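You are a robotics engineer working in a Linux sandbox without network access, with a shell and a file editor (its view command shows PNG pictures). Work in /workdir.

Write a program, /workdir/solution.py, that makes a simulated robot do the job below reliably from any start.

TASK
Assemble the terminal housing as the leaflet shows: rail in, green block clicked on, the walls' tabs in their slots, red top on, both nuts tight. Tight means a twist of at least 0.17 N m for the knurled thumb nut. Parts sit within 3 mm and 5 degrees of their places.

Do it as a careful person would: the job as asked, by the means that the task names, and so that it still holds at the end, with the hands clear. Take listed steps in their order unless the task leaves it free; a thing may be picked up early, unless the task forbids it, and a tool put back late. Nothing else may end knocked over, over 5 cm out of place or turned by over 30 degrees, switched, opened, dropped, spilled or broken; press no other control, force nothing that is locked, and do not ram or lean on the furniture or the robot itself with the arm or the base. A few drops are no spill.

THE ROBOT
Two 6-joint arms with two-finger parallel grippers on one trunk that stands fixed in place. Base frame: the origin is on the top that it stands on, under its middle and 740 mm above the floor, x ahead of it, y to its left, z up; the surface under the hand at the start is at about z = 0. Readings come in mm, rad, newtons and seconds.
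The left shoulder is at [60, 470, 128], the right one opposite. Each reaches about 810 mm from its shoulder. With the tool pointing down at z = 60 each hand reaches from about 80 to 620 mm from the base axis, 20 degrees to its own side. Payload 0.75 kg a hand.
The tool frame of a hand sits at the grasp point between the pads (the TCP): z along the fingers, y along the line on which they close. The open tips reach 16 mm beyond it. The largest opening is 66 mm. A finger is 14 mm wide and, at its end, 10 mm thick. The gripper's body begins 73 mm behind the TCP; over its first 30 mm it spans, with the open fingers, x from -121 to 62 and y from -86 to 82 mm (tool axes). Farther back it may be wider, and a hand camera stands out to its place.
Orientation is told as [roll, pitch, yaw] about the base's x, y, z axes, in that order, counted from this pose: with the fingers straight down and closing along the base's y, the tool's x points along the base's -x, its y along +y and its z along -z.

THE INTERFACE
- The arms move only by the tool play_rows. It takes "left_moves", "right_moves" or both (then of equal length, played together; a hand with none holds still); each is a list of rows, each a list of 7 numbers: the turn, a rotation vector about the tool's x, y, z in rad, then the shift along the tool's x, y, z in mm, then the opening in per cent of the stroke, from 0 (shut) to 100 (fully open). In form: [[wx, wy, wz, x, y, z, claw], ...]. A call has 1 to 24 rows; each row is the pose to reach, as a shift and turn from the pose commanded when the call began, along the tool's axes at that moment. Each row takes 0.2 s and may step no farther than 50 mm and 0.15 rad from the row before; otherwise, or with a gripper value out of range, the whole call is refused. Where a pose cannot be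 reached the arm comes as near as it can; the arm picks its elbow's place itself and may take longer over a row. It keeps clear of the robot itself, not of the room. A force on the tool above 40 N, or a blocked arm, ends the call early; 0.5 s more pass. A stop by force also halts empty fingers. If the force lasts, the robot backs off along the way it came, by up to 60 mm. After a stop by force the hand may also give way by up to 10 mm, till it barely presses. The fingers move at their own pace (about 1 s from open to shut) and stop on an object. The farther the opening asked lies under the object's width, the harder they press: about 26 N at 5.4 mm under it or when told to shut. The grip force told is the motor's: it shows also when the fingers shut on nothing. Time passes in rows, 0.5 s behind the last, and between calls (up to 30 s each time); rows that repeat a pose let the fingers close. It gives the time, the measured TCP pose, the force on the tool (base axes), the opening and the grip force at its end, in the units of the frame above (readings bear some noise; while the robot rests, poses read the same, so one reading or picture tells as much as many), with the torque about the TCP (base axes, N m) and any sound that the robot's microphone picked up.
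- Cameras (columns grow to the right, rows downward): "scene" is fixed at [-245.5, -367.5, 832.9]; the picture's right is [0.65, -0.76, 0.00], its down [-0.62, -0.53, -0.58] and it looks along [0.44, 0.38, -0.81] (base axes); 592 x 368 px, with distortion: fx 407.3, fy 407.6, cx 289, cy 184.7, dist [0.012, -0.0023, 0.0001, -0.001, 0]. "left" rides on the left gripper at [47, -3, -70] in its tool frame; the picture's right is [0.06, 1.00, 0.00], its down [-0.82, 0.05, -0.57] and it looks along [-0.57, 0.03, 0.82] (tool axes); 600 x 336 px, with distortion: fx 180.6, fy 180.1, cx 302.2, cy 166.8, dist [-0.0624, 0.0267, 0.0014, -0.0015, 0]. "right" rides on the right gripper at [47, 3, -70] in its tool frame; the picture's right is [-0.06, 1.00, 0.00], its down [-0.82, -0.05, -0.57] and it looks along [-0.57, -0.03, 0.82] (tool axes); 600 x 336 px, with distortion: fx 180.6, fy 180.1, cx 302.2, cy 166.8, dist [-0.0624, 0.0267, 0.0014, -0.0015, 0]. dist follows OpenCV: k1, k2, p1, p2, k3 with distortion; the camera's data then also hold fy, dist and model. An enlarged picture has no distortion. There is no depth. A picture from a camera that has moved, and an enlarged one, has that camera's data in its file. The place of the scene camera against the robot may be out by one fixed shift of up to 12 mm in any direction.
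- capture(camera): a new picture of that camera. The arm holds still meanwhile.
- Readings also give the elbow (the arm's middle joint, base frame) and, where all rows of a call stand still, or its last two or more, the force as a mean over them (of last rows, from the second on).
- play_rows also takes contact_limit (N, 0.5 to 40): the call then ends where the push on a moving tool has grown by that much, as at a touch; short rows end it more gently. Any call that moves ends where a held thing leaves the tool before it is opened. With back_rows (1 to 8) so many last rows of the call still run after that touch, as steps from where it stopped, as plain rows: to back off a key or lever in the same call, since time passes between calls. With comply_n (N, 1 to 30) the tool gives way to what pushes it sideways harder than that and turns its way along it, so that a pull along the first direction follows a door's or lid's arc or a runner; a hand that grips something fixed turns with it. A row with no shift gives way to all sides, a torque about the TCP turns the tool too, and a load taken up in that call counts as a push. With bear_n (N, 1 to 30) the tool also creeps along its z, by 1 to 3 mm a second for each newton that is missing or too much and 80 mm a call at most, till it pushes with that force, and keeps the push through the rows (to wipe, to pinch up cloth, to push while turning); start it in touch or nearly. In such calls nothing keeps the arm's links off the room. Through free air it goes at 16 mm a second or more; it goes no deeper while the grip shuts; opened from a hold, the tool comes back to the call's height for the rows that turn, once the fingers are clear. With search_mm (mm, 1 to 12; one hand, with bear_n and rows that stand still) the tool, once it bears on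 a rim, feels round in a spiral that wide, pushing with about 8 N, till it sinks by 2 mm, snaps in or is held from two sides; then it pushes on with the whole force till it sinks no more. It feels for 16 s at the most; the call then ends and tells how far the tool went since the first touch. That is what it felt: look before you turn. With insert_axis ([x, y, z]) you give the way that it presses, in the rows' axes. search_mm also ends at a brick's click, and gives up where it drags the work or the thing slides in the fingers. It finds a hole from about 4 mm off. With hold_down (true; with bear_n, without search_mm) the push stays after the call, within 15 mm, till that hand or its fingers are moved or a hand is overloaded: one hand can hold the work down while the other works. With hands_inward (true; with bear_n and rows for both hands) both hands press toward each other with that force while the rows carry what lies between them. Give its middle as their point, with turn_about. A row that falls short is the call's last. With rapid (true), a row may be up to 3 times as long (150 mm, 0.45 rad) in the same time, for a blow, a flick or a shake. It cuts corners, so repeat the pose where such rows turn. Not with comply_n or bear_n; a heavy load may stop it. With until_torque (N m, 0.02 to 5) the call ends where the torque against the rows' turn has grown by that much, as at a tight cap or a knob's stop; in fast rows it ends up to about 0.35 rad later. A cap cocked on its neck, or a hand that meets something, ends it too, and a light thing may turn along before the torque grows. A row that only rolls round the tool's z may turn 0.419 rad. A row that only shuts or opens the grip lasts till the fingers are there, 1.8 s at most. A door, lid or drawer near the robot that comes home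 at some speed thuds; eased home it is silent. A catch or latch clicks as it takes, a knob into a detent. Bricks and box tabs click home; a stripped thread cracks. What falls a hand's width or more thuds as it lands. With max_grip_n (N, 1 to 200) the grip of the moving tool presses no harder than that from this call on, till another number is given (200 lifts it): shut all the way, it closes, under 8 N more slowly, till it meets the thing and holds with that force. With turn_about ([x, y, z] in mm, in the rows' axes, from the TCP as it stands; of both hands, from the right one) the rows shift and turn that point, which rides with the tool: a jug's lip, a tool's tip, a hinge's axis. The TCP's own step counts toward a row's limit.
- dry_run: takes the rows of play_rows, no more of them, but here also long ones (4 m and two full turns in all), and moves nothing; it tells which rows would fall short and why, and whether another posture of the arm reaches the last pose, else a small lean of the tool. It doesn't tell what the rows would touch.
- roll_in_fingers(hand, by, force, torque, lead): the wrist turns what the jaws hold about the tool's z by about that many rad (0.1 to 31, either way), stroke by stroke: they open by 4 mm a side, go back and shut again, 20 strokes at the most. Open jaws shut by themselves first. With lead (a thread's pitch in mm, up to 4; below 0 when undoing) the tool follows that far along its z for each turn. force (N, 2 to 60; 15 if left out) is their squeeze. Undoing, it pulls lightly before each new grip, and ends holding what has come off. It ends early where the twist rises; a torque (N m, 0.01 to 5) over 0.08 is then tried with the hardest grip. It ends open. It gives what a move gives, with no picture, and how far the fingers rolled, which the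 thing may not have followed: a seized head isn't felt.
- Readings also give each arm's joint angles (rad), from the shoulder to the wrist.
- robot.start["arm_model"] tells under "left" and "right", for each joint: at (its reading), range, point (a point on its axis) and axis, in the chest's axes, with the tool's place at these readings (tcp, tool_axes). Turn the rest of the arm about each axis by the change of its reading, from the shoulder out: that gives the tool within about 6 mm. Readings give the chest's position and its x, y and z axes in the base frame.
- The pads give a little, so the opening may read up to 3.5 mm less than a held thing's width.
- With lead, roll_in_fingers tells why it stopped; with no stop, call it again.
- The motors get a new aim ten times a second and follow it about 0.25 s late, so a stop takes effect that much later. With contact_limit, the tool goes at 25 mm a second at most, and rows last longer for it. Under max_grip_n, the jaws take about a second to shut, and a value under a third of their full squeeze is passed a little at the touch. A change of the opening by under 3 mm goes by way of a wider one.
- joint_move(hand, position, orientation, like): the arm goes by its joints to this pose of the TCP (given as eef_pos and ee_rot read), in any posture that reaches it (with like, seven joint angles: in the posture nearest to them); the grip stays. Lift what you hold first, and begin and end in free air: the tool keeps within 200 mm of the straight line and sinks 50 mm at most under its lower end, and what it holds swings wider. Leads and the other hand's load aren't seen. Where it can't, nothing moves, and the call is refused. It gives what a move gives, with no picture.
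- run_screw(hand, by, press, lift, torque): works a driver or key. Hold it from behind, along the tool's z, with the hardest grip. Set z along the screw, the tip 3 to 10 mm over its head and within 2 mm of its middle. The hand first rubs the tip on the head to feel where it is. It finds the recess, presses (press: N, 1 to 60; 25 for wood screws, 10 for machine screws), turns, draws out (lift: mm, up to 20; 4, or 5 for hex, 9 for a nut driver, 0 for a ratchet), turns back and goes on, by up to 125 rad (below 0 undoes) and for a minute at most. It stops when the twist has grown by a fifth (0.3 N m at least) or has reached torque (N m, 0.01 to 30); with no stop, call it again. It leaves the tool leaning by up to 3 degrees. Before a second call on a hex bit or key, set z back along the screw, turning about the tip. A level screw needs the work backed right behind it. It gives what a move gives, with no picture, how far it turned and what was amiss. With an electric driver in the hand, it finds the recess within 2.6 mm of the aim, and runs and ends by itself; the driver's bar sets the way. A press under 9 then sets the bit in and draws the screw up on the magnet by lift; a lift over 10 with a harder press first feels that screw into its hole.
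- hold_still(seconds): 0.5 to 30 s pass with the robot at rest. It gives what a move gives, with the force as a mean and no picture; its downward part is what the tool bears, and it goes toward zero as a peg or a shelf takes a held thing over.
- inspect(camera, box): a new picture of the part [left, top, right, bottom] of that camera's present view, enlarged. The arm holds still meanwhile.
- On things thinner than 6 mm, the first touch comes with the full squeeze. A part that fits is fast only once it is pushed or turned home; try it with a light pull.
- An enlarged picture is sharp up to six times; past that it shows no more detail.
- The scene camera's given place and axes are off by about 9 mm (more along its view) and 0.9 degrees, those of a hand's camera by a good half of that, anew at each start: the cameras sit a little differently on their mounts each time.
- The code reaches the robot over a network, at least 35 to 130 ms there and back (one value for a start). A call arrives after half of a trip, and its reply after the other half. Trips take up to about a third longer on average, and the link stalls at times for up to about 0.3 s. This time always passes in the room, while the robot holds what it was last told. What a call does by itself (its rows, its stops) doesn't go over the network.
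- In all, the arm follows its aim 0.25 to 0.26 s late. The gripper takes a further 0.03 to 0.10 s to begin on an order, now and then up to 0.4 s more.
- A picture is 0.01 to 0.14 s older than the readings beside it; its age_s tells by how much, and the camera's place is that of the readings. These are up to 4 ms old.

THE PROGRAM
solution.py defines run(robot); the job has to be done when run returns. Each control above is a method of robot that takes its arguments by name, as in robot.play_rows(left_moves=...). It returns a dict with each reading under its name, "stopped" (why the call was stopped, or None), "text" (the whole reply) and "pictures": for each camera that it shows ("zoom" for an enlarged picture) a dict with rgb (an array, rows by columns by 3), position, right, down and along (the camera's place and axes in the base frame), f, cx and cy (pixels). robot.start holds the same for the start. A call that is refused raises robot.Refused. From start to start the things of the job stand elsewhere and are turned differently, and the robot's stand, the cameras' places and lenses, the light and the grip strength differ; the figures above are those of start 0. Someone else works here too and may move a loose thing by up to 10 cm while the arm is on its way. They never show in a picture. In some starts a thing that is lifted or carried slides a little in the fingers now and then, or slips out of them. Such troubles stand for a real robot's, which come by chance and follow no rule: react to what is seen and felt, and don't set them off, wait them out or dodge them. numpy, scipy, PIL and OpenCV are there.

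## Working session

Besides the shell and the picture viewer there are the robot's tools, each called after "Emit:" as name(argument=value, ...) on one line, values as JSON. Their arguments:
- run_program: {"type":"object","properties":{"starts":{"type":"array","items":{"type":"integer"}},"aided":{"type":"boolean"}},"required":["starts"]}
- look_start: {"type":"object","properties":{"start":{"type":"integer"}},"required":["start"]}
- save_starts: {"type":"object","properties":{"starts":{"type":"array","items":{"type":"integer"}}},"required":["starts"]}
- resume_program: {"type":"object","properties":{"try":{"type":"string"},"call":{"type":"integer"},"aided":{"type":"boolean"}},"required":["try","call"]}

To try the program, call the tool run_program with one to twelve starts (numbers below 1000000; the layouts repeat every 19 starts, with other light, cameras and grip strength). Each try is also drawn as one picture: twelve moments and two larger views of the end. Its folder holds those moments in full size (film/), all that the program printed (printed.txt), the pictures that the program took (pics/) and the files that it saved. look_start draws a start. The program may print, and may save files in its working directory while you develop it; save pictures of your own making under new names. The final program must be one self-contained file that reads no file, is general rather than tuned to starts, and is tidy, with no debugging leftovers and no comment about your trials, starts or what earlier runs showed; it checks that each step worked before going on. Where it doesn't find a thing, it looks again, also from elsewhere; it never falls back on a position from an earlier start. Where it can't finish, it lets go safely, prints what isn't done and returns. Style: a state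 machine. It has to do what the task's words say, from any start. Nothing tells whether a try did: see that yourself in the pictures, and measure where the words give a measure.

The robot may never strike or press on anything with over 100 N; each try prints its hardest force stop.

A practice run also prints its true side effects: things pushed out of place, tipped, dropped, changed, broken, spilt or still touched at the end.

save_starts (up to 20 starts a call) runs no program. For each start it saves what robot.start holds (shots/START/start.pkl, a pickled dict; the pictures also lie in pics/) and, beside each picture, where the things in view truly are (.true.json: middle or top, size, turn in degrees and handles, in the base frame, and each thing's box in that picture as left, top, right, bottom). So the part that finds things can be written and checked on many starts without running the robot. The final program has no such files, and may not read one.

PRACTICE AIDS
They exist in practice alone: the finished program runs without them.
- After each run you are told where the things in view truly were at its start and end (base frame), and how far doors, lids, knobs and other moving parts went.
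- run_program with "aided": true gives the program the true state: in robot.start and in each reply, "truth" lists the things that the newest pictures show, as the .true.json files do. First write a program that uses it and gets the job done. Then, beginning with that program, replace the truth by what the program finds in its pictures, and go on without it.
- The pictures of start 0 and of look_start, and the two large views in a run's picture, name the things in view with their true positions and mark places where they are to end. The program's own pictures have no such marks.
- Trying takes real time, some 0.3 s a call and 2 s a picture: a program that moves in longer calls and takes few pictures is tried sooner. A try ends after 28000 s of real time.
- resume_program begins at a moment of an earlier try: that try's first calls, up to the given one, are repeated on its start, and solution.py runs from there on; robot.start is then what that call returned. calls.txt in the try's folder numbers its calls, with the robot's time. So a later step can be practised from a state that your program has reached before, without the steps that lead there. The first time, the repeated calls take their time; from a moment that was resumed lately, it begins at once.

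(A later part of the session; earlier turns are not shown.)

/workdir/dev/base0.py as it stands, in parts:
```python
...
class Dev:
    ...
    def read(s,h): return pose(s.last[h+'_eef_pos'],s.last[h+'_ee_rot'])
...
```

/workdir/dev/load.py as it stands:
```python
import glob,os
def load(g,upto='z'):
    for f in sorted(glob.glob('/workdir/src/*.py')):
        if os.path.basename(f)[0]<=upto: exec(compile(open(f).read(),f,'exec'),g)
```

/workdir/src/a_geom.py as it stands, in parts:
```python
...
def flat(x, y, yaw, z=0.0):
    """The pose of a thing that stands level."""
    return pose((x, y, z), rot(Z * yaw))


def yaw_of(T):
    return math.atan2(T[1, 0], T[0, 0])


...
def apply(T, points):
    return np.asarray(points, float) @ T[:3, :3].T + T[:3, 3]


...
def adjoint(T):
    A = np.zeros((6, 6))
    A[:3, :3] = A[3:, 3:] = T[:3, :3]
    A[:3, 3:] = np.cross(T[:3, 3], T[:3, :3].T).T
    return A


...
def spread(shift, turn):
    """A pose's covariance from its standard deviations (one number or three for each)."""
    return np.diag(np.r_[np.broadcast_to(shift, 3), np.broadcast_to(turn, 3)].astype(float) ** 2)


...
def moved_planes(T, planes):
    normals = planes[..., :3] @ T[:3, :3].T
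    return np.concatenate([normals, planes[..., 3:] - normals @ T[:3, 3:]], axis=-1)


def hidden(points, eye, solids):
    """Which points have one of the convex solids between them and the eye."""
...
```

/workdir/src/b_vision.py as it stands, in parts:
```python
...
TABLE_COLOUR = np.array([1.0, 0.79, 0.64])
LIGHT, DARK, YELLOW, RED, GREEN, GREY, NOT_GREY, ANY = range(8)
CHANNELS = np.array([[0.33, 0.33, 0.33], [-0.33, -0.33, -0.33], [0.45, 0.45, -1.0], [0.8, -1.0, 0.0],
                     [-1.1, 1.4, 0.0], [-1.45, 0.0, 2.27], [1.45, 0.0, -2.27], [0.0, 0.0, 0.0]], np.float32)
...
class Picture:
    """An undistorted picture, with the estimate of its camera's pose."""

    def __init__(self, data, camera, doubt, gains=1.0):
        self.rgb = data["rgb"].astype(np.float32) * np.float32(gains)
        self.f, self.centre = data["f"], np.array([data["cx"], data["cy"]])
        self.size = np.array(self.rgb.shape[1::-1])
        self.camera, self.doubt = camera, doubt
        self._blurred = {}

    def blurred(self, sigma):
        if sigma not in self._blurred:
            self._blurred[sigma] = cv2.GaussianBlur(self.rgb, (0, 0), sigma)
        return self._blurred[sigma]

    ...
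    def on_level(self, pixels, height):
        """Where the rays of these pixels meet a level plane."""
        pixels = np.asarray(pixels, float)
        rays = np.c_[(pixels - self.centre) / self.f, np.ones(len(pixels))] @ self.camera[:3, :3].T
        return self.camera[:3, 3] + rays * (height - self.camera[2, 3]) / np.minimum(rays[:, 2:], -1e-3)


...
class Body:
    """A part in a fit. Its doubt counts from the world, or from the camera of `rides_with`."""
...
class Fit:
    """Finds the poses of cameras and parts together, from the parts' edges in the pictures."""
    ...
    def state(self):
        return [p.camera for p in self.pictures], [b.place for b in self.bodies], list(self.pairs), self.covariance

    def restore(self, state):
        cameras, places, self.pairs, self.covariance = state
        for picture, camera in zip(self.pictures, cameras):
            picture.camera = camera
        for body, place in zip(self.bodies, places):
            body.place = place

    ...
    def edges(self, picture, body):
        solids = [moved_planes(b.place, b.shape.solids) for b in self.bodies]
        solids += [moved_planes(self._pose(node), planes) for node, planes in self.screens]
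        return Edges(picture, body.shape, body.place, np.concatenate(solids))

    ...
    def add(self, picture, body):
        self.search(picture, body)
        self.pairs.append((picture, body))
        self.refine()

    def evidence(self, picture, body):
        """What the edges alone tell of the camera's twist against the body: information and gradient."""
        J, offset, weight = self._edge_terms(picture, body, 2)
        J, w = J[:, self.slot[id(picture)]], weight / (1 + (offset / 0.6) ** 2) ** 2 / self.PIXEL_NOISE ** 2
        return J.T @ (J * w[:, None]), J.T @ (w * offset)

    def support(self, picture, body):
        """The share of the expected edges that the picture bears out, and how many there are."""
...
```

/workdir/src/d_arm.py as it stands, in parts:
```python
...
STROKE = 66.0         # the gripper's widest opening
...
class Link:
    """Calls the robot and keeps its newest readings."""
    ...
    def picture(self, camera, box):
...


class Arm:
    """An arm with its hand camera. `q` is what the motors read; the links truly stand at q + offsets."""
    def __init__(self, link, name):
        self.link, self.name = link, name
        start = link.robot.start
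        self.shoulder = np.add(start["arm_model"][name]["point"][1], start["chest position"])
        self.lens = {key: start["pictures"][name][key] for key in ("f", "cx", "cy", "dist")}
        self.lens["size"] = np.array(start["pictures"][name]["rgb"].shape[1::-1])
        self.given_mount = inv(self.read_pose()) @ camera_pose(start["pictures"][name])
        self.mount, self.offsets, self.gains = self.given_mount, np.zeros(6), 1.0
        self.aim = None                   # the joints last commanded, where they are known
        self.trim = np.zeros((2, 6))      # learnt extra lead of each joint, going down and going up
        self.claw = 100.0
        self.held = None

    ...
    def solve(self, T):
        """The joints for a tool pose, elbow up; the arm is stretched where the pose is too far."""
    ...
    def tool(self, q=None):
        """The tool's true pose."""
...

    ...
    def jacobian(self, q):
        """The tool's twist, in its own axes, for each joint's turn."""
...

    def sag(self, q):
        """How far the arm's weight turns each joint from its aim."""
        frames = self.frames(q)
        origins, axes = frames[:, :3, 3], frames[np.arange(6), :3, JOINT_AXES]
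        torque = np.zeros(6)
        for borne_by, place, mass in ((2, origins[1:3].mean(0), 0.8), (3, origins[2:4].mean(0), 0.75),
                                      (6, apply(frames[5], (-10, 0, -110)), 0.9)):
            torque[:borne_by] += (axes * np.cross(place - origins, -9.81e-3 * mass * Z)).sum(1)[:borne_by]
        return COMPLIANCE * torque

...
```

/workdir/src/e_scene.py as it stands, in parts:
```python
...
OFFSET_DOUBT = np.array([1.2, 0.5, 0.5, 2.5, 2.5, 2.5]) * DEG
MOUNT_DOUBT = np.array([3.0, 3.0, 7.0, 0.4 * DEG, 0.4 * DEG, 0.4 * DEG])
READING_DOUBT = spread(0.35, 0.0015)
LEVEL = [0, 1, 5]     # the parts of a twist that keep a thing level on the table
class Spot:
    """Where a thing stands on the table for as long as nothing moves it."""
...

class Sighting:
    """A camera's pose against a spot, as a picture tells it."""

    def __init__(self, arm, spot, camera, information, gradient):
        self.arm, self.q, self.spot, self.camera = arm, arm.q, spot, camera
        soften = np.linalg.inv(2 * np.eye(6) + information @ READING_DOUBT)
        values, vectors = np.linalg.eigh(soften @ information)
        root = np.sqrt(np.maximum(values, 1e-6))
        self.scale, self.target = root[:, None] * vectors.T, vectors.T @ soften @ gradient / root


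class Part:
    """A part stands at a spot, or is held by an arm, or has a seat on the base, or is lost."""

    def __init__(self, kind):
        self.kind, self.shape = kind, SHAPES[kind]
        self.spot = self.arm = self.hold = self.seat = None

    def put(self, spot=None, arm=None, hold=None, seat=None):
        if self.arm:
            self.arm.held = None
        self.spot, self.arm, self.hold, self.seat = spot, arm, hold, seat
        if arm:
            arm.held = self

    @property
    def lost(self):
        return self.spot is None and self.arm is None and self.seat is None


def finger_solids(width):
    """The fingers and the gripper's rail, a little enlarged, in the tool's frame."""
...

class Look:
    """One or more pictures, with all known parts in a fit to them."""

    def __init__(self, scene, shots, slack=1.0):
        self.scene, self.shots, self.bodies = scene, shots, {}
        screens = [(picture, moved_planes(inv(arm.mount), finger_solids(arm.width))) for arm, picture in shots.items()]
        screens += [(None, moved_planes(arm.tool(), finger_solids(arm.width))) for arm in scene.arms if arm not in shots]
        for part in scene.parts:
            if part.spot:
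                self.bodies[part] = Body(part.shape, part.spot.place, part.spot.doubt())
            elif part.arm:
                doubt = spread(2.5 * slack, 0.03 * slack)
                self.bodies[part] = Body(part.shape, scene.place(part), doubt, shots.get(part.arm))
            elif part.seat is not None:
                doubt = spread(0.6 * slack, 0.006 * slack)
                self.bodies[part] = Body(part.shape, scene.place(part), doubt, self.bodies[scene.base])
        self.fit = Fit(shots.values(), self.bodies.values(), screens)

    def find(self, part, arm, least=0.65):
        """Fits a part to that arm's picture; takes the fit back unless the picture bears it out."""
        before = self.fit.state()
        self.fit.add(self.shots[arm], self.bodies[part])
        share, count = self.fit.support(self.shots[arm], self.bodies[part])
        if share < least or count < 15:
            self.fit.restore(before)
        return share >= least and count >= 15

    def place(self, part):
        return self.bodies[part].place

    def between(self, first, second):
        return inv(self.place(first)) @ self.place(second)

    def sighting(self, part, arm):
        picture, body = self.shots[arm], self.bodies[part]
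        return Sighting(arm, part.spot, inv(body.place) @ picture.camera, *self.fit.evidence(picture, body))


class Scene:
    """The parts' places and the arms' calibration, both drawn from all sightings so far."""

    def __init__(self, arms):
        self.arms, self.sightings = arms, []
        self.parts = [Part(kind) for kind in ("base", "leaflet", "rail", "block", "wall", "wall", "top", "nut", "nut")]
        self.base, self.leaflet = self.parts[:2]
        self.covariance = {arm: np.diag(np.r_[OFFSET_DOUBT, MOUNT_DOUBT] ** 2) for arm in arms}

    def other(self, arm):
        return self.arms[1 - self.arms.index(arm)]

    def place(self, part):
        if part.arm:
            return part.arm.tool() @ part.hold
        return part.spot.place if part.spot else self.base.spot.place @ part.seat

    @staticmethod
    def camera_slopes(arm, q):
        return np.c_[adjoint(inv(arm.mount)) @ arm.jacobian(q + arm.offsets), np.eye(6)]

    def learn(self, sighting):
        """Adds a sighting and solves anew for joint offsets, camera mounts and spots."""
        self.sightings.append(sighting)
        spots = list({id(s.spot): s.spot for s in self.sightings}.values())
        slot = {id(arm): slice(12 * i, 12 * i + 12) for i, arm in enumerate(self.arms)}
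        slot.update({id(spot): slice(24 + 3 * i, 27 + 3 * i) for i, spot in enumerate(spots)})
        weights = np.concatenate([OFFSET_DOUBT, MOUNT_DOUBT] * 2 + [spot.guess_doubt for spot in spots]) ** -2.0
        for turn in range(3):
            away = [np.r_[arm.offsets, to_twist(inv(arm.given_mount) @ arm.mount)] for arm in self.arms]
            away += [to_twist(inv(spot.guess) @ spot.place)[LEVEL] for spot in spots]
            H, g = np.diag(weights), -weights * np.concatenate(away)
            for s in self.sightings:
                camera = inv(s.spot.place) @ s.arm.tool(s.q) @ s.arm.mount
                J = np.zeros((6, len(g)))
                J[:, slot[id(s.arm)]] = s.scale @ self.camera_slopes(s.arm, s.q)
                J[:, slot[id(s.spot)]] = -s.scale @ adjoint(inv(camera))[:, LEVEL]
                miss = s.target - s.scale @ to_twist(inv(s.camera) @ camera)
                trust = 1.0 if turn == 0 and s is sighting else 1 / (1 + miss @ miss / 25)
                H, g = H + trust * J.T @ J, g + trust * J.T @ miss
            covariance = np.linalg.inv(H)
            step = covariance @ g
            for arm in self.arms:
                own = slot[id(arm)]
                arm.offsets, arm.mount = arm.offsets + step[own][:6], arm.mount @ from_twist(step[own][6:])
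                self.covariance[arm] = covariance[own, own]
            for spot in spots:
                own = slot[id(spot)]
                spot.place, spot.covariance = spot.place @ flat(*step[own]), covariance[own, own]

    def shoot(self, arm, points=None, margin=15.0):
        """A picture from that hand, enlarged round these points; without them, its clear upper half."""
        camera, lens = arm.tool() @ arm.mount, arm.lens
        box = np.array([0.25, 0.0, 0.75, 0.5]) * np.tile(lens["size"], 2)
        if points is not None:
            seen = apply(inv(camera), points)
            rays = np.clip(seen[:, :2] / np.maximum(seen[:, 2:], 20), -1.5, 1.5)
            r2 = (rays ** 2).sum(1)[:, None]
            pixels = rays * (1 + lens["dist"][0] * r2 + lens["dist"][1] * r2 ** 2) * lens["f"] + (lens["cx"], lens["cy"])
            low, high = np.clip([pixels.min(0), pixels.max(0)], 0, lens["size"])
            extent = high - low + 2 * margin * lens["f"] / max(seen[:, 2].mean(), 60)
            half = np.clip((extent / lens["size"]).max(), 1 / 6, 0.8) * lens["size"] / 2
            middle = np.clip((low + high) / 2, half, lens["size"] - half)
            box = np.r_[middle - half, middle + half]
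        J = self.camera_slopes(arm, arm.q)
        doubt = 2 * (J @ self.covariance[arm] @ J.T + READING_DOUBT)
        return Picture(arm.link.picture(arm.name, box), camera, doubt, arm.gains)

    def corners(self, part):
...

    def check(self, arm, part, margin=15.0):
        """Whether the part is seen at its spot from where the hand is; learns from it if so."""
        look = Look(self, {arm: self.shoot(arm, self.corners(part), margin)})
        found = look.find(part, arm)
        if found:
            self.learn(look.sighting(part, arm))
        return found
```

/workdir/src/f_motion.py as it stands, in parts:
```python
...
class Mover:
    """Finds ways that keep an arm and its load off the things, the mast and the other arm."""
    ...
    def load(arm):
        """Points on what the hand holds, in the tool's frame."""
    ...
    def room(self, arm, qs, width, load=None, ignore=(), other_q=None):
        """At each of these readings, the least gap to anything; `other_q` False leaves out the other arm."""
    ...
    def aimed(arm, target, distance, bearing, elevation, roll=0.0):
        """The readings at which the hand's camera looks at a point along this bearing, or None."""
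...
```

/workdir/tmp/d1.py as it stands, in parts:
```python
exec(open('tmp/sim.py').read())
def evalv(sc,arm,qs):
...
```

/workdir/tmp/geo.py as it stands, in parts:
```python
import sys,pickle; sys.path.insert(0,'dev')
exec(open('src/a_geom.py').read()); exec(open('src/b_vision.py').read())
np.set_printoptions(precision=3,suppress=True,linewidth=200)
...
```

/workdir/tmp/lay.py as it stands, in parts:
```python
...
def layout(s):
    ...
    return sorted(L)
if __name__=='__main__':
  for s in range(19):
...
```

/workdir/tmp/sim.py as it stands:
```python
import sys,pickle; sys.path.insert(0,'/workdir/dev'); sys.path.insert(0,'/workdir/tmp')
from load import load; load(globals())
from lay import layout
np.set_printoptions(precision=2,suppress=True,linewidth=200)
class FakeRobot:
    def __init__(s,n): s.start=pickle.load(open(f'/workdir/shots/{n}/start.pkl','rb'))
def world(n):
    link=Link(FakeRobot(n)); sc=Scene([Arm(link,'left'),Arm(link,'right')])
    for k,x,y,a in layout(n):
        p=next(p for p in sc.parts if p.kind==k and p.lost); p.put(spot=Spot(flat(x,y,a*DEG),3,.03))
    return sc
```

View /workdir/tmp/a.png

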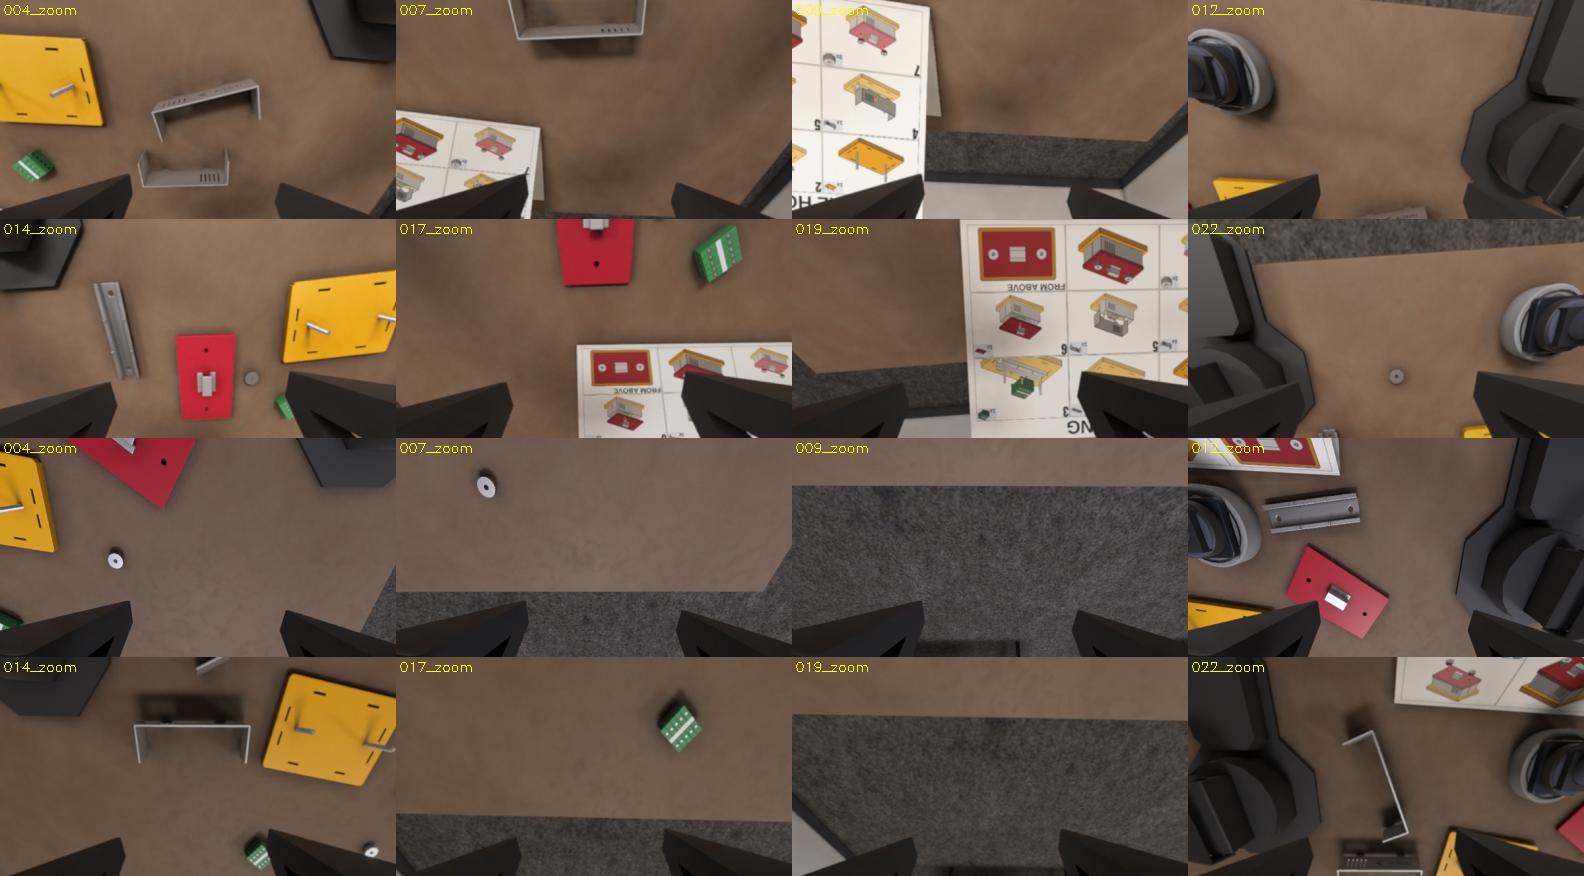

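Emit:
run_program(starts=[5,13,16,22,33,45], aided=true)

```text
start 5: the program ran to its end; ended at 115 s after 54 calls; force stops 0; side effects: none; picture: runs/012_start5/film.png
truly, at the start (base frame, mm): slotted housing base middle [270.0, -66.0, 40.0], turned 88.0 degrees; top hat rail middle [242.0, -323.0, 10.0], turned -44.0 degrees; bent housing wall middle [112.0, 241.0, 32.0], turned -101.0 degrees; bent housing wall middle [349.0, 163.0, 32.0], turned -49.0 degrees; housing top middle [54.0, -267.0, 15.0], turned 33.0 degrees; terminal block middle [389.0, -164.0, 16.0], turned 34.0 degrees; knurled thumb nut middle [348.0, -241.0, 8.0], turned 152.0 degrees; knurled thumb nut middle [114.0, -117.0, 8.0], turned 53.0 degrees; housing leaflet middle [564.0, -28.0, 133.0], turned -89.0 degrees
truly, at the end (base frame, mm): slotted housing base middle [270.0, -66.0, 40.0], turned 88.0 degrees; top hat rail middle [242.0, -323.0, 10.0], turned -44.0 degrees; bent housing wall middle [112.0, 241.0, 32.0], turned -101.0 degrees; bent housing wall middle [349.0, 163.0, 32.0], turned -49.0 degrees; housing top middle [54.0, -267.0, 15.0], turned 33.0 degrees; terminal block middle [389.0, -164.0, 16.0], turned 34.0 degrees; knurled thumb nut middle [348.0, -241.0, 8.0], turned 152.0 degrees; knurled thumb nut middle [114.0, -117.0, 8.0], turned 53.0 degrees
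left 6 [ 0.17 -0.16  0.32 -1.95 -0.8  -2.25] [ -4.35   5.16 -12.83   0.49  -0.12  -0.06]
right 6 [-1.12 -0.37  0.11  3.24 -1.49  1.92] [-0.62  5.75  8.28 -0.2   0.37  0.33]
1.00 0.98 0.93 0.98 0.99 1.00 0.97 1.00 0.99 0.99 0.91 0.92
base [275.43 -63.92] 87.73917490307973
[0.4, 0.6, 2.0, 1.5, 2.7, 1.8, 1.3, 1.5, 1.3, 0.9, 1.3, 1.0]

start 13: the program ran to its end; ended at 114 s after 53 calls; force stops 0; side effects: none; picture: runs/012_start13/film.png
truly, at the start (base frame, mm): slotted housing base middle [367.0, 109.0, 40.0], turned -103.0 degrees; top hat rail middle [401.0, -229.0, 10.0], turned 111.0 degrees; bent housing wall middle [208.0, 302.0, 32.0], turned 66.0 degrees; bent housing wall middle [367.0, 358.0, 32.0], turned -139.0 degrees; housing top middle [189.0, -334.0, 15.0], turned -28.0 degrees; terminal block middle [217.0, 169.0, 16.0], turned -140.0 degrees; knurled thumb nut middle [467.0, -76.0, 8.0], turned -126.0 degrees; knurled thumb nut middle [389.0, -60.0, 8.0], turned 9.0 degrees; housing leaflet middle [607.0, -134.0, 133.0], turned -88.0 degrees
truly, at the end (base frame, mm): slotted housing base middle [367.0, 109.0, 40.0], turned -103.0 degrees; top hat rail middle [401.0, -229.0, 10.0], turned 111.0 degrees; bent housing wall middle [208.0, 302.0, 32.0], turned 66.0 degrees; bent housing wall middle [367.0, 358.0, 32.0], turned -139.0 degrees; housing top middle [189.0, -334.0, 15.0], turned -28.0 degrees; terminal block middle [217.0, 169.0, 16.0], turned -140.0 degrees; knurled thumb nut middle [467.0, -76.0, 8.0], turned -126.0 degrees; knurled thumb nut middle [389.0, -60.0, 8.0], turned 9.0 degrees
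left 6 [ 0.33 -0.29  0.36 -3.16  0.18  1.39] [ 0.04  5.27  6.53  0.15 -0.16 -0.07]
right 6 [-0.75 -0.07 -0.36  2.81 -0.22 -2.62] [-1.89  2.24  4.58 -0.29 -0.18 -0.18]
0.81 0.87 1.00 1.00 0.99 0.83 1.00 0.99 0.78 0.99 0.90 0.92
base [367.45 110.24] -103.02118523260644
[2.8, 1.7, 1.9, 1.6, 1.0, 2.4, 0.9, 1.1, 1.9, 1.2, 1.4, 2.3]

start 16: the program ran to its end; ended at 122 s after 56 calls; force stops 0; side effects: none; picture: runs/012_start16/film.png
truly, at the start (base frame, mm): slotted housing base middle [326.0, 124.0, 40.0], turned 140.0 degrees; top hat rail middle [569.0, -254.0, 10.0], turned -152.0 degrees; bent housing wall middle [499.0, 147.0, 32.0], turned 99.0 degrees; bent housing wall middle [331.0, 337.0, 32.0], turned -78.0 degrees; housing top middle [148.0, -248.0, 15.0], turned 98.0 degrees; terminal block middle [384.0, -92.0, 16.0], turned -151.0 degrees; knurled thumb nut middle [292.0, -80.0, 8.0], turned -122.0 degrees; knurled thumb nut middle [461.0, -72.0, 8.0], turned -58.0 degrees; housing leaflet middle [660.0, 52.0, 133.0], turned -88.0 degrees
truly, at the end (base frame, mm): slotted housing base middle [326.0, 124.0, 40.0], turned 140.0 degrees; top hat rail middle [569.0, -254.0, 10.0], turned -152.0 degrees; bent housing wall middle [499.0, 147.0, 32.0], turned 99.0 degrees; bent housing wall middle [331.0, 337.0, 32.0], turned -78.0 degrees; housing top middle [148.0, -248.0, 15.0], turned 98.0 degrees; terminal block middle [384.0, -92.0, 16.0], turned -151.0 degrees; knurled thumb nut middle [292.0, -80.0, 8.0], turned -122.0 degrees; knurled thumb nut middle [461.0, -72.0, 8.0], turned -58.0 degrees
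left 6 [ 0.08  0.07 -0.19 -1.12  0.17 -1.38] [ 3.6  -1.39 -6.84 -0.    0.55  0.28]
right 6 [-0.51 -0.24  0.08  0.9   0.57 -2.36] [-7.35  1.68  5.24 -0.22 -0.49 -0.29]
0.83 1.00 1.00 0.99 0.99 0.87 0.82 0.99 0.99 0.99 0.93 0.88
base [326.82 123.4 ] 139.8776043686247
[1.0, 1.2, 0.9, 0.8, 1.0, 1.1, 1.1, 1.1, 1.5, 1.2, 1.0, 1.0]

start 22: the program ran to its end; ended at 111 s after 52 calls; force stops 0; side effects: none; picture: runs/012_start22/film.png
truly, at the start (base frame, mm): slotted housing base middle [179.0, -10.0, 40.0], turned -106.0 degrees; top hat rail middle [432.0, -305.0, 10.0], turned -54.0 degrees; bent housing wall middle [318.0, 97.0, 32.0], turned 105.0 degrees; bent housing wall middle [313.0, 301.0, 32.0], turned -64.0 degrees; housing top middle [182.0, -282.0, 15.0], turned -32.0 degrees; terminal block middle [124.0, 271.0, 16.0], turned -77.0 degrees; knurled thumb nut middle [291.0, -112.0, 8.0], turned 87.0 degrees; knurled thumb nut middle [83.0, 146.0, 8.0], turned -50.0 degrees; housing leaflet middle [545.0, -4.0, 133.0], turned -91.0 degrees
truly, at the end (base frame, mm): slotted housing base middle [179.0, -10.0, 40.0], turned -106.0 degrees; top hat rail middle [432.0, -305.0, 10.0], turned -54.0 degrees; bent housing wall middle [318.0, 97.0, 32.0], turned 105.0 degrees; bent housing wall middle [313.0, 301.0, 32.0], turned -64.0 degrees; housing top middle [182.0, -282.0, 15.0], turned -32.0 degrees; terminal block middle [124.0, 271.0, 16.0], turned -77.0 degrees; knurled thumb nut middle [291.0, -112.0, 8.0], turned 87.0 degrees; knurled thumb nut middle [83.0, 146.0, 8.0], turned -50.0 degrees
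left 6 [ 0.23 -0.25  0.02 -1.36  1.6   0.24] [-0.69  3.54  9.24 -0.05 -0.23 -0.14]
right 6 [-0.43 -0.01  0.11  1.15  1.25  1.12] [-0.89 -0.28 -4.15  0.3   0.06  0.1 ]
1.00 0.99 0.95 0.99 1.00 0.99 1.00 0.99 0.99 0.99 0.93 0.94
base [174.96  -9.66] -105.41319826393355
[1.6, 2.1, 1.0, 2.9, 1.2, 1.8, 1.6, 1.4, 1.5, 0.9, 2.5, 2.1]

start 33: the program ran to its end; ended at 107 s after 52 calls; force stops 0; side effects: none; picture: runs/012_start33/film.png
truly, at the start (base frame, mm): slotted housing base middle [245.0, 28.0, 40.0], turned -85.0 degrees; top hat rail middle [405.0, -53.0, 10.0], turned 79.0 degrees; bent housing wall middle [105.0, 227.0, 32.0], turned 115.0 degrees; bent housing wall middle [390.0, 306.0, 32.0], turned -45.0 degrees; housing top middle [144.0, -203.0, 15.0], turned -75.0 degrees; terminal block middle [490.0, 165.0, 16.0], turned 68.0 degrees; knurled thumb nut middle [517.0, 57.0, 8.0], turned 36.0 degrees; knurled thumb nut middle [431.0, -207.0, 8.0], turned -18.0 degrees; housing leaflet middle [665.0, 9.0, 133.0], turned -93.0 degrees
truly, at the end (base frame, mm): slotted housing base middle [245.0, 28.0, 40.0], turned -85.0 degrees; top hat rail middle [405.0, -53.0, 10.0], turned 79.0 degrees; bent housing wall middle [105.0, 227.0, 32.0], turned 115.0 degrees; bent housing wall middle [390.0, 306.0, 32.0], turned -45.0 degrees; housing top middle [144.0, -203.0, 15.0], turned -75.0 degrees; terminal block middle [490.0, 165.0, 16.0], turned 68.0 degrees; knurled thumb nut middle [517.0, 57.0, 8.0], turned 36.0 degrees; knurled thumb nut middle [431.0, -207.0, 8.0], turned -18.0 degrees
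left 6 [ 0.35  0.33 -0.19 -1.46  3.5   1.46] [-2.92 -0.13 -8.68  0.04 -0.14 -0.  ]
right 6 [ 0.59 -0.1   0.51 -1.39  1.   -0.75] [ 1.74  3.27 -1.25  0.51 -0.25 -0.23]
0.99 0.98 0.98 0.96 0.98 0.99 0.97 1.00 0.98 0.98 0.94 0.91
base [237.87  27.54] -84.7784645855247
[1.3, 1.3, 1.1, 1.3, 0.8, 0.6, 0.9, 0.7, 1.0, 0.8, 1.2, 0.4]

start 45: the program ran to its end; ended at 118 s after 53 calls; force stops 0; side effects: none; picture: runs/012_start45/film.png
truly, at the start (base frame, mm): slotted housing base middle [141.0, 47.0, 40.0], turned 90.0 degrees; top hat rail middle [189.0, -139.0, 10.0], turned 162.0 degrees; bent housing wall middle [99.0, 284.0, 32.0], turned 94.0 degrees; bent housing wall middle [303.0, 287.0, 32.0], turned 137.0 degrees; housing top middle [296.0, -294.0, 15.0], turned -94.0 degrees; terminal block middle [270.0, 169.0, 16.0], turned 106.0 degrees; knurled thumb nut middle [328.0, -22.0, 8.0], turned -76.0 degrees; knurled thumb nut middle [376.0, 44.0, 8.0], turned 40.0 degrees; housing leaflet middle [517.0, -46.0, 133.0], turned -90.0 degrees
truly, at the end (base frame, mm): slotted housing base middle [141.0, 47.0, 40.0], turned 90.0 degrees; top hat rail middle [189.0, -139.0, 10.0], turned 162.0 degrees; bent housing wall middle [99.0, 284.0, 32.0], turned 94.0 degrees; bent housing wall middle [303.0, 287.0, 32.0], turned 137.0 degrees; housing top middle [296.0, -294.0, 15.0], turned -94.0 degrees; terminal block middle [270.0, 169.0, 16.0], turned 106.0 degrees; knurled thumb nut middle [328.0, -22.0, 8.0], turned -76.0 degrees; knurled thumb nut middle [376.0, 44.0, 8.0], turned 40.0 degrees
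left 6 [ 0.13  0.04  0.4   1.4   2.27 -2.18] [ 2.6   0.4  -1.13 -0.51 -0.62 -0.55]
right 6 [ 0.55 -0.05 -0.66  1.62 -1.73 -3.09] [ 1.47  3.61 -6.19  0.16  0.22  0.03]
0.99 1.00 0.95 0.98 0.95 0.99 0.99 1.00 1.00 0.99 0.94 0.92
base [139.37  49.69] 90.98766212383714
[1.7, 1.4, 1.5, 1.4, 1.5, 2.9, 2.1, 1.7, 1.0, 1.1, 1.3, 0.7]
```

```bash
cd /workdir; python3 - <<'E'
s=open('src/e_scene.py').read()
a=s.index('class Sighting:'); b=s.index('class Part:')
s=s[:a]+'''class Shot(Picture):
    """A hand camera's picture, with the state of the arm that took it."""

    def __init__(self, data, arm):
        super().__init__(data, None, None)
        self.arm, self.q, self.width = arm, arm.q, arm.width
        self.raw, self.gains = self.rgb, None

    def prepare(self, covariance):
        """Brings colours, pose and doubt up to the arm's present calibration."""
        if self.gains is not self.arm.gains:
            self.gains, self.rgb, self._blurred = self.arm.gains, self.raw * np.float32(self.arm.gains), {}
        J = self.arm.camera_slopes(self.q)
        self.camera, self.doubt = self.arm.tool(self.q) @ self.arm.mount, 2 * (J @ covariance @ J.T + READING_DOUBT)

    def fingers(self):
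        return moved_planes(inv(self.arm.mount), finger_solids(self.width))


class Sighting:
    """A camera's pose against a spot, as a picture tells it."""

    def __init__(self, shot, spot, camera, information, gradient):
        self.arm, self.q, self.spot, self.camera = shot.arm, shot.q, spot, camera
        soften = np.linalg.inv(2 * np.eye(6) + information @ READING_DOUBT)
        values, vectors = np.linalg.eigh(soften @ information)
        root = np.sqrt(np.maximum(values, 1e-6))
        self.scale, self.target = root[:, None] * vectors.T, vectors.T @ soften @ gradient / root


'''+s[b:]
a=s.index('class Look:'); b=s.index('class Scene:')
s=s[:a]+'''class Look:
    """Pictures of one moment, with all known parts in a fit to them."""

    def __init__(self, scene, *shots, slack=1.0):
        self.bodies, by_arm = {}, {shot.arm: shot for shot in shots}
        screens = [(shot, shot.fingers()) for shot in shots]
        screens += [(None, moved_planes(arm.tool(), finger_solids(arm.width))) for arm in scene.arms if arm not in by_arm]
        for shot in shots:
            shot.prepare(scene.covariance[shot.arm])
        for part in scene.parts:
            if part.spot:
                self.bodies[part] = Body(part.shape, part.spot.place, part.spot.doubt())
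            elif part.arm:
                doubt = spread(2.5 * slack, 0.03 * slack)
                self.bodies[part] = Body(part.shape, scene.place(part), doubt, by_arm.get(part.arm))
            elif part.seat is not None:
                doubt = spread(0.6 * slack, 0.006 * slack)
                self.bodies[part] = Body(part.shape, scene.place(part), doubt, self.bodies[scene.base])
        self.fit = Fit(shots, self.bodies.values(), screens)

    def find(self, part, shot, least=0.65):
        """Fits a part to a picture and gives the share of its edges that show; takes a poor fit back."""
        before = self.fit.state()
        self.fit.add(shot, self.bodies[part])
        share, count = self.fit.support(shot, self.bodies[part])
        if share < least or count < 15:
            self.fit.restore(before)
            return 0.0
        return share

    def in_view(self, part, shot):
        """How many of the part's edge points the picture should show."""
        return len(self.fit.edges(shot, self.bodies[part]).pixel)

    def place(self, part):
        return self.bodies[part].place

    def between(self, first, second):
        return inv(self.place(first)) @ self.place(second)

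    def sighting(self, part, shot):
        body = self.bodies[part]
        return Sighting(shot, part.spot, inv(body.place) @ shot.camera, *self.fit.evidence(shot, body))


'''+s[b:]
s=s.replace('''    @staticmethod
    def camera_slopes(arm, q):
        return np.c_[adjoint(inv(arm.mount)) @ arm.jacobian(q + arm.offsets), np.eye(6)]

''','')
s=s.replace("self.camera_slopes(s.arm, s.q)","s.arm.camera_slopes(s.q)")
s=s.replace('''        J = self.camera_slopes(arm, arm.q)
        doubt = 2 * (J @ self.covariance[arm] @ J.T + READING_DOUBT)
        return Picture(arm.link.picture(arm.name, box), camera, doubt, arm.gains)
''','''        return Shot(arm.link.picture(arm.name, box), arm)
''')
s=s.replace('''        look = Look(self, {arm: self.shoot(arm, self.corners(part), margin)})
        found = look.find(part, arm)
        if found:
            self.learn(look.sighting(part, arm))
        return found
''','''        shot = self.shoot(arm, self.corners(part), margin)
        look = Look(self, shot)
        found = look.find(part, shot) > 0
        if found:
            self.learn(look.sighting(part, shot))
        return found
''')
open('src/e_scene.py','w').write(s)
s=open('src/d_arm.py').read()
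s=s.replace('''    def sag(self, q):''','''    def camera_slopes(self, q):
        """The camera's twist for a change of the joint offsets and of the mount."""
        return np.c_[adjoint(inv(self.mount)) @ self.jacobian(q + self.offsets), np.eye(6)]

    def sag(self, q):''')
s=s.replace("self.given_mount, np.zeros(6), 1.0","self.given_mount, np.zeros(6), np.ones(3)")
open('src/d_arm.py','w').write(s)
s=open('src/b_vision.py').read()
s=s.replace('''camera, doubt, gains=1.0):
        self.rgb = data["rgb"].astype(np.float32) * np.float32(gains)''','''camera, doubt):
        self.rgb = data["rgb"].astype(np.float32)''')
open('src/b_vision.py','w').write(s)
E
cat > src/g_survey.py <<'E'
# --------------------------------------------------------------------------- finding things

SWEEP = ((-10, 88), (210, 82), (430, 72), (620, 55))     # x of a strip of table, and how steeply to look at it
TABLE_AREA = ((-220, -620), (760, 620))
CELL = 2.0
# For each kind: the height and the colour of its upper face, and the least score worth a closer look.
LOOKS = {"leaflet": (0.0, GREY, 0.35), "base": (DECK, YELLOW, 0.2), "top": (10.0, RED, 0.2),
         "block": (30.5, GREEN, 0.15), "rail": (15.0, GREY, 0.12), "wall": (63.0, GREY, 0.08),
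         "nut": (15.0, GREY, 0.12)}


def table_pixels(rgb):
    """Which pixels have about the table's hue."""
    red, green, blue = np.moveaxis(rgb + 1, -1, 0)
    return (red > 50) & (np.abs(green / red - TABLE_COLOUR[1]) < 0.09) & (np.abs(blue / red - TABLE_COLOUR[2]) < 0.15)


def colour_gains(shots):
    """The gains that give the table its usual hue in this camera."""
    pixels = np.concatenate([shot.raw[::4, ::4].reshape(-1, 3) for shot in shots])
    gains = np.ones(3)
    for _ in range(3):
        table = pixels[table_pixels(pixels * gains)]
        if len(table) > 0.1 * len(pixels):
            gains = TABLE_COLOUR / np.median(table / table[:, :1], axis=0)
    return gains / gains.mean()


def tint(shot, kind):
    """How much each pixel looks like that kind's upper face, from 0 to 1."""
    rgb, channel = shot.blurred(0.7), LOOKS[kind][1]
    light = rgb.mean(axis=2)
    amount = rgb @ CHANNELS[channel] / (light + 25) - (0.2 if channel in (YELLOW, GREEN) else 0)
    if channel != GREY:
        return np.clip(amount / 0.5, 0, 1)
    table = table_pixels(rgb)
    level = np.median(light[table]) if table.any() else 90.0
    if kind == "leaflet":
        return np.where(table, 0, 0.5 + 0.5 * np.clip(amount / 0.4, 0, 1) * np.clip((light / level - 1.1) / 0.4, 0, 1))
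    return np.clip(amount / 0.45, 0, 1) * np.clip((light / level - 0.5) / 0.4, 0, 1)


def footprint_filter(kind):
    """A filter that gives 1 on the part's footprint with nothing round it, drawn at twice the cells' detail."""
    shape = SHAPES[kind]
    reach = np.linalg.norm(shape.corners[:, :2], axis=1).max() + 24
    line = np.arange(-round(reach), round(reach) + 1) * CELL / 2
    x, y = np.meshgrid(line, line)
    if kind == "nut":
        inside = np.hypot(x, y) < 12
    else:
        inside = np.zeros(x.shape, bool)
        for height in (1.0, LOOKS[kind][0] - 0.5):
            points = np.dstack([x, y, np.full(x.shape, height), np.ones(x.shape)])
            inside |= ((points @ shape.solids.reshape(-1, 4).T).reshape(*x.shape, -1, 6) <= 0.2).all(axis=3).any(axis=2)
    inside = inside.astype(np.float32)
    weights = cv2.GaussianBlur(inside, (0, 0), 1.5) - cv2.GaussianBlur(inside, (0, 0), 5 if kind == "wall" else 10)
    if kind == "leaflet":
        weights *= y < -65
        weights[weights < 0] *= weights[weights > 0].sum() / -weights[weights < 0].sum()
    return weights / (weights * inside).sum()


class Survey:
    """Finds the parts: by their footprints in a plan of the table first, then by their edges."""

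    def __init__(self, scene, mover):
        self.scene, self.mover = scene, mover

    def _uncovered(self, shot):
        """Which pixels show neither the fingers nor a part that is known."""
        scene = self.scene
        solids = [moved_planes(shot.camera, shot.fingers())]
        solids += [moved_planes(scene.place(part), part.shape.solids) for part in scene.parts if not part.lost]
        pixels = np.dstack(np.meshgrid(*(np.arange(2, n, 5) for n in shot.size)))
        covered = hidden(shot.on_level(pixels.reshape(-1, 2), -1.0), shot.camera[:3, 3], np.concatenate(solids))
        covered = cv2.dilate(covered.reshape(pixels.shape[:2]).astype(np.uint8), np.ones((2, 2), np.uint8))
        return 1 - cv2.resize(covered, tuple(shot.size), interpolation=cv2.INTER_NEAREST).astype(np.float32)

    def _plan(self, kind, shots, area):
        """The table from above, as the mean tint of these pictures at the height of the kind's upper face."""
        x, y = np.meshgrid(*(np.arange(low, high, CELL) for low, high in zip(*area)))
        points = np.dstack([x, y, np.full(x.shape, LOOKS[kind][0])])
        total, weight = np.zeros(x.shape, np.float32), np.zeros(x.shape, np.float32)
        for shot in shots:
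            shot.prepare(self.scene.covariance[shot.arm])
            seen = apply(inv(shot.camera), points)
            layers = np.dstack([tint(shot, kind), self._uncovered(shot)]).astype(np.float32)
            amount, valid = np.moveaxis(cv2.remap(layers, shot.pixels(seen).astype(np.float32), None, cv2.INTER_LINEAR), 2, 0)
            steep = valid * (seen[..., 2] > 20) * (shot.camera[2, 3] / np.linalg.norm(seen, axis=2)) ** 6
            total, weight = total + amount * steep, weight + steep
        return np.where(weight > 1e-4, total / np.maximum(weight, 1e-4), 0.4 if kind == "leaflet" else 0).astype(np.float32)

    def candidates(self, kind, shots, area=TABLE_AREA, count=4):
        """The likeliest places of a part of this kind, best first, with their scores."""
        plan, weights = self._plan(kind, shots, area), footprint_filter(kind)
        span = {"nut": 1, "block": 90, "wall": 360, "leaflet": 360}.get(kind, 180)
        yaws = np.arange(0, span, 3 if kind in ("wall", "leaflet") else 5)
        half = len(weights) // 4
        best, best_yaw = np.full(plan.shape, -1, np.float32), np.zeros(plan.shape)
        for yaw in yaws:
            turn = 2 * rot(-Z * yaw * DEG)[:2, :2]
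            kernel = cv2.warpAffine(weights, np.c_[turn, len(weights) // 2 - turn @ (half, half)], (2 * half + 1,) * 2,
                                    flags=cv2.INTER_LINEAR | cv2.WARP_INVERSE_MAP)
            score = cv2.filter2D(plan, -1, 4 * kernel, borderType=cv2.BORDER_REPLICATE)
            best_yaw[score > best], best = yaw * DEG, np.maximum(best, score)
        found = []
        while len(found) < count and best.max() > LOOKS[kind][2]:
            row, column = np.unravel_index(best.argmax(), best.shape)
            found.append((flat(*(area[0] + CELL * np.array([column, row])), best_yaw[row, column]), best.max()))
            cv2.circle(best, (int(column), int(row)), 8, -1, -1)
        return found

    def _confirm(self, part, guess, shots):
        """Fits the part's edges near a guess. Gives the share of them that show, with the sightings."""
        part.put(spot=Spot(guess, 5.0, 0.001 if part.kind == "nut" else 0.05))
        counts = [Look(self.scene, shot).in_view(part, shot) for shot in shots]
        shares, sightings = [0.0], []
        for index in np.argsort(counts)[::-1][:2]:
            if counts[index] > 0.6 * max(counts):
                look = Look(self.scene, shots[index])
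                shares.append(look.find(part, shots[index], least=0.6))
                if shares[-1]:
                    sightings.append((look.place(part), look.sighting(part, shots[index])))
        part.put()
        return max(shares), sightings

    def locate(self, part, shots, area=TABLE_AREA):
        """Looks for a lost part in these pictures; tells whether it was found."""
        best_share, best = 0.0, []
        for guess, _ in self.candidates(part.kind, shots, area):
            for quarter in (0, 1) if part.kind == "block" else (0,):
                share, sightings = self._confirm(part, guess @ flat(0, 0, quarter * math.pi / 2), shots)
                if share > best_share:
                    best_share, best = share, sightings
            if best_share > 0.75:
                break
        if best:
            part.put(spot=Spot(best[0][0], 20.0, 0.01 if part.kind == "nut" else 0.2))
            for _, sighting in best:
                sighting.spot = part.spot
                self.scene.learn(sighting)
        return bool(best)

    def sweep(self, arm, side=0.52, ahead=0.0):
        """Pictures of that arm's half of the table, from above everything that stands on it."""
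        shots = []
        for x, elevation in SWEEP:
            target = np.array([x + ahead, side * arm.shoulder[1], 0.0])
            q = self.mover.aimed(arm, target, 400 / math.sin(elevation * DEG), 0.0, elevation * DEG)
            if q is not None and self.mover.go(arm, q, floor=290.0):
                shots.append(self.scene.shoot(arm))
        return shots

    def calibration_poses(self, arm, count):
        """Views of the base that together tell most about the arm's joints and camera."""
        base = self.scene.base.spot.place
        target = base[:3, 3] + DECK * Z
        bearing = math.atan2(*(target - arm.shoulder)[1::-1])
        options = []
        for distance, aside, elevation, roll in itertools.product(
                (260, 330), range(-120, 121, 60), (38, 55, 75), (-145, -90, 0, 90, 145)):
            q = self.mover.aimed(arm, target, distance, bearing + aside * DEG, elevation * DEG, roll * DEG)
            if q is not None and self.mover.room(arm, q, STROKE)[0] > 45 and arm.tool(q)[2, 3] > 150:
                carry = adjoint(inv(arm.tool(q) @ arm.mount) @ base)
                noise = carry @ spread((0.15, 0.15, 0.4), 0.002) @ carry.T + READING_DOUBT
                J = np.c_[arm.camera_slopes(q), -carry[:, LEVEL]]
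                options.append((q, J.T @ np.linalg.solve(noise, J)))
        known, chosen = np.diag(np.r_[OFFSET_DOUBT, MOUNT_DOUBT, 30, 30, 1] ** -2.0), []
        for _ in range(min(count, len(options))):
            q, gain = options.pop(int(np.argmax([np.linalg.slogdet(known + gain)[1] for _, gain in options])))
            known = known + gain
            chosen.append(q)
        return chosen

    def calibrate(self, arm):
        poses, seen = self.calibration_poses(arm, 6), 0
        while poses:
            q = poses.pop(int(np.argmin([np.abs(q - arm.q).sum() for q in poses])))
            if self.mover.go(arm, q, margin=35.0, floor=110.0):
                seen += self.scene.check(arm, self.scene.base, margin=15.0 if seen > 2 else 45.0)
        return seen
E
cat > tmp/v1.py <<'E'
exec(open('tmp/sim.py').read()); import glob,time
def loadsurvey(f):
    D=pickle.load(open(f,'rb')); n=int(f.split('start')[1].split('/')[0])
    R=FakeRobot(0); R.start=D['start']; link=Link(R); sc=Scene([Arm(link,'left'),Arm(link,'right')]); A={a.name:a for a in sc.arms}
    shots=[]
    for h,q,rgb,f_,c in D['views']:
        s=Shot(dict(rgb=rgb,f=f_,cx=c[0],cy=c[1]),A[h]); s.q=q; s.width=66; shots.append(s)
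    for a in sc.arms: a.gains=colour_gains([s for s in shots if s.arm is a])
    return n,D,sc,shots
def err(n,kind,T):
    L=[(x,y,a) for k,x,y,a in layout(n%19) if k==kind]
    if not L: return '(%.0f,%.0f,%.0f)'%(T[0,3],T[1,3],yaw_of(T)/DEG)
    x,y,a=min(L,key=lambda l:np.hypot(l[0]-T[0,3],l[1]-T[1,3])); per=360 if kind in('wall','leaflet') else 180
    return '%.0f,%.0f'%(np.hypot(x-T[0,3],y-T[1,3]),0 if kind=='nut' else (yaw_of(T)/DEG-a+per/2)%per-per/2)
if __name__=='__main__':
  for f in sorted(glob.glob('runs/01[12]_*/survey.pkl')):
    n,D,sc,shots=loadsurvey(f); sv=Survey(sc,Mover(sc)); t=time.time(); out=[]
    for p in (sc.leaflet,sc.base):
        c=sv.candidates(p.kind,shots,count=1); out.append(p.kind+' '+' '.join(f'{err(n,p.kind,T)}:{s:.2f}' for T,s in c))
        if c: p.put(spot=Spot(c[0][0],20,.1))
    for a in sc.arms: a.offsets,a.mount=D['cal'][a.name]; a.given_mount=a.mount; sc.covariance[a]*=.01
    sc.learn=lambda s:None
    for p in sc.parts:
        p.put() 
        c=sv.candidates(p.kind,shots,count=2); ok=sv.locate(p,shots)
        out.append(f'{p.kind[:2]} '+(err(n,p.kind,p.spot.place) if ok else 'NO')+'['+' '.join(f'{s:.2f}' for T,s in c)+']')
    print(n,' | '.join(out),round(time.time()-t))
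E
python3 tmp/v1.py
```

```text
0 leaflet 183,87:0.69 | base 25,-2:0.51 | ba 7,0[0.76 0.55] | le 4,-0[0.91 0.79] | ra 7,0[0.81 0.64] | bl 5,1[0.63 0.40] | wa 6,1[0.78 0.77] | wa NO[0.77 0.71] | to 7,1[0.86 0.52] | nu 7,0[0.94 0.91] | nu 7,0[0.91 0.59] 48
9 leaflet (-134,-12,81):0.46 | base 19,-6:0.65 | ba 2,0[0.76 0.57] | le (-161,-27,88)[0.63 0.53] | ra 2,-0[0.77 0.59] | bl 3,0[0.49 0.31] | wa 1,-0[1.00 0.95] | wa 2,-0[0.95 0.61] | to 3,-0[0.82 0.51] | nu 3,0[0.95 0.94] | nu 4,0[0.94 0.46] 48
13 leaflet 21,-2:0.84 | base 16,3:0.71 | ba 2,0[0.71 0.49] | le 2,0[0.84 0.77] | ra 2,0[0.78 0.60] | bl 1,1[0.78 0.33] | wa 1,0[0.80 0.80] | wa 3,0[0.80 0.69] | to 2,0[0.87 0.55] | nu 2,0[0.93 0.89] | nu 3,0[0.89 0.47] 55
16 leaflet 152,-92:0.76 | base 6,0:0.82 | ba 1,-0[0.88 0.54] | le 3,0[0.75 0.70] | ra 5,0[0.76 0.64] | bl 1,0[0.66 0.36] | wa 0,-0[0.82 0.56] | wa 1,-0[0.56 0.53] | to 1,0[0.85 0.50] | nu 1,0[0.93 0.92] | nu 1,0[0.92 0.53] 56
22 leaflet 5,1:0.86 | base 7,1:0.80 | ba 4,1[0.78 0.56] | le 9,-0[0.78 0.68] | ra 6,0[0.82 0.64] | bl 4,1[0.57 0.34] | wa 4,0[0.82 0.72] | wa 6,0[0.72 0.69] | to 4,-0[0.84 0.52] | nu 5,0[0.93 0.90] | nu 3,0[0.90 0.52] 54
33 leaflet 140,93:0.64 | base 30,0:0.48 | ba 6,0[0.83 0.59] | le 12,0[0.89 0.78] | ra 8,0[0.78 0.69] | bl 10,0[0.66 0.45] | wa 8,1[0.69 0.68] | wa 10,1[0.68 0.54] | to 7,0[0.88 0.52] | nu 9,0[0.93 0.92] | nu 7,0[0.92 0.51] 58
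45 leaflet 26,-3:0.57 | base 66,85:0.41 | ba 4,1[0.79 0.53] | le 10,1[0.76 0.66] | ra 4,2[0.84 0.65] | bl 7,2[0.67 0.34] | wa 9,1[0.72 0.65] | wa 5,1[0.65 0.58] | to 7,1[0.82 0.49] | nu 8,0[0.92 0.88] | nu 9,0[0.88 0.51] 61
5 leaflet 16,-4:0.61 | base 24,2:0.71 | ba 5,-0[0.83 0.54] | le 2,-0[0.75 0.64] | ra 6,-0[0.79 0.61] | bl 5,0[0.73 0.39] | wa 3,-0[0.73 0.67] | wa 4,-0[0.67 0.57] | to 5,0[0.89 0.53] | nu 5,0[0.91 0.86] | nu 5,0[0.86 0.46] 56
```

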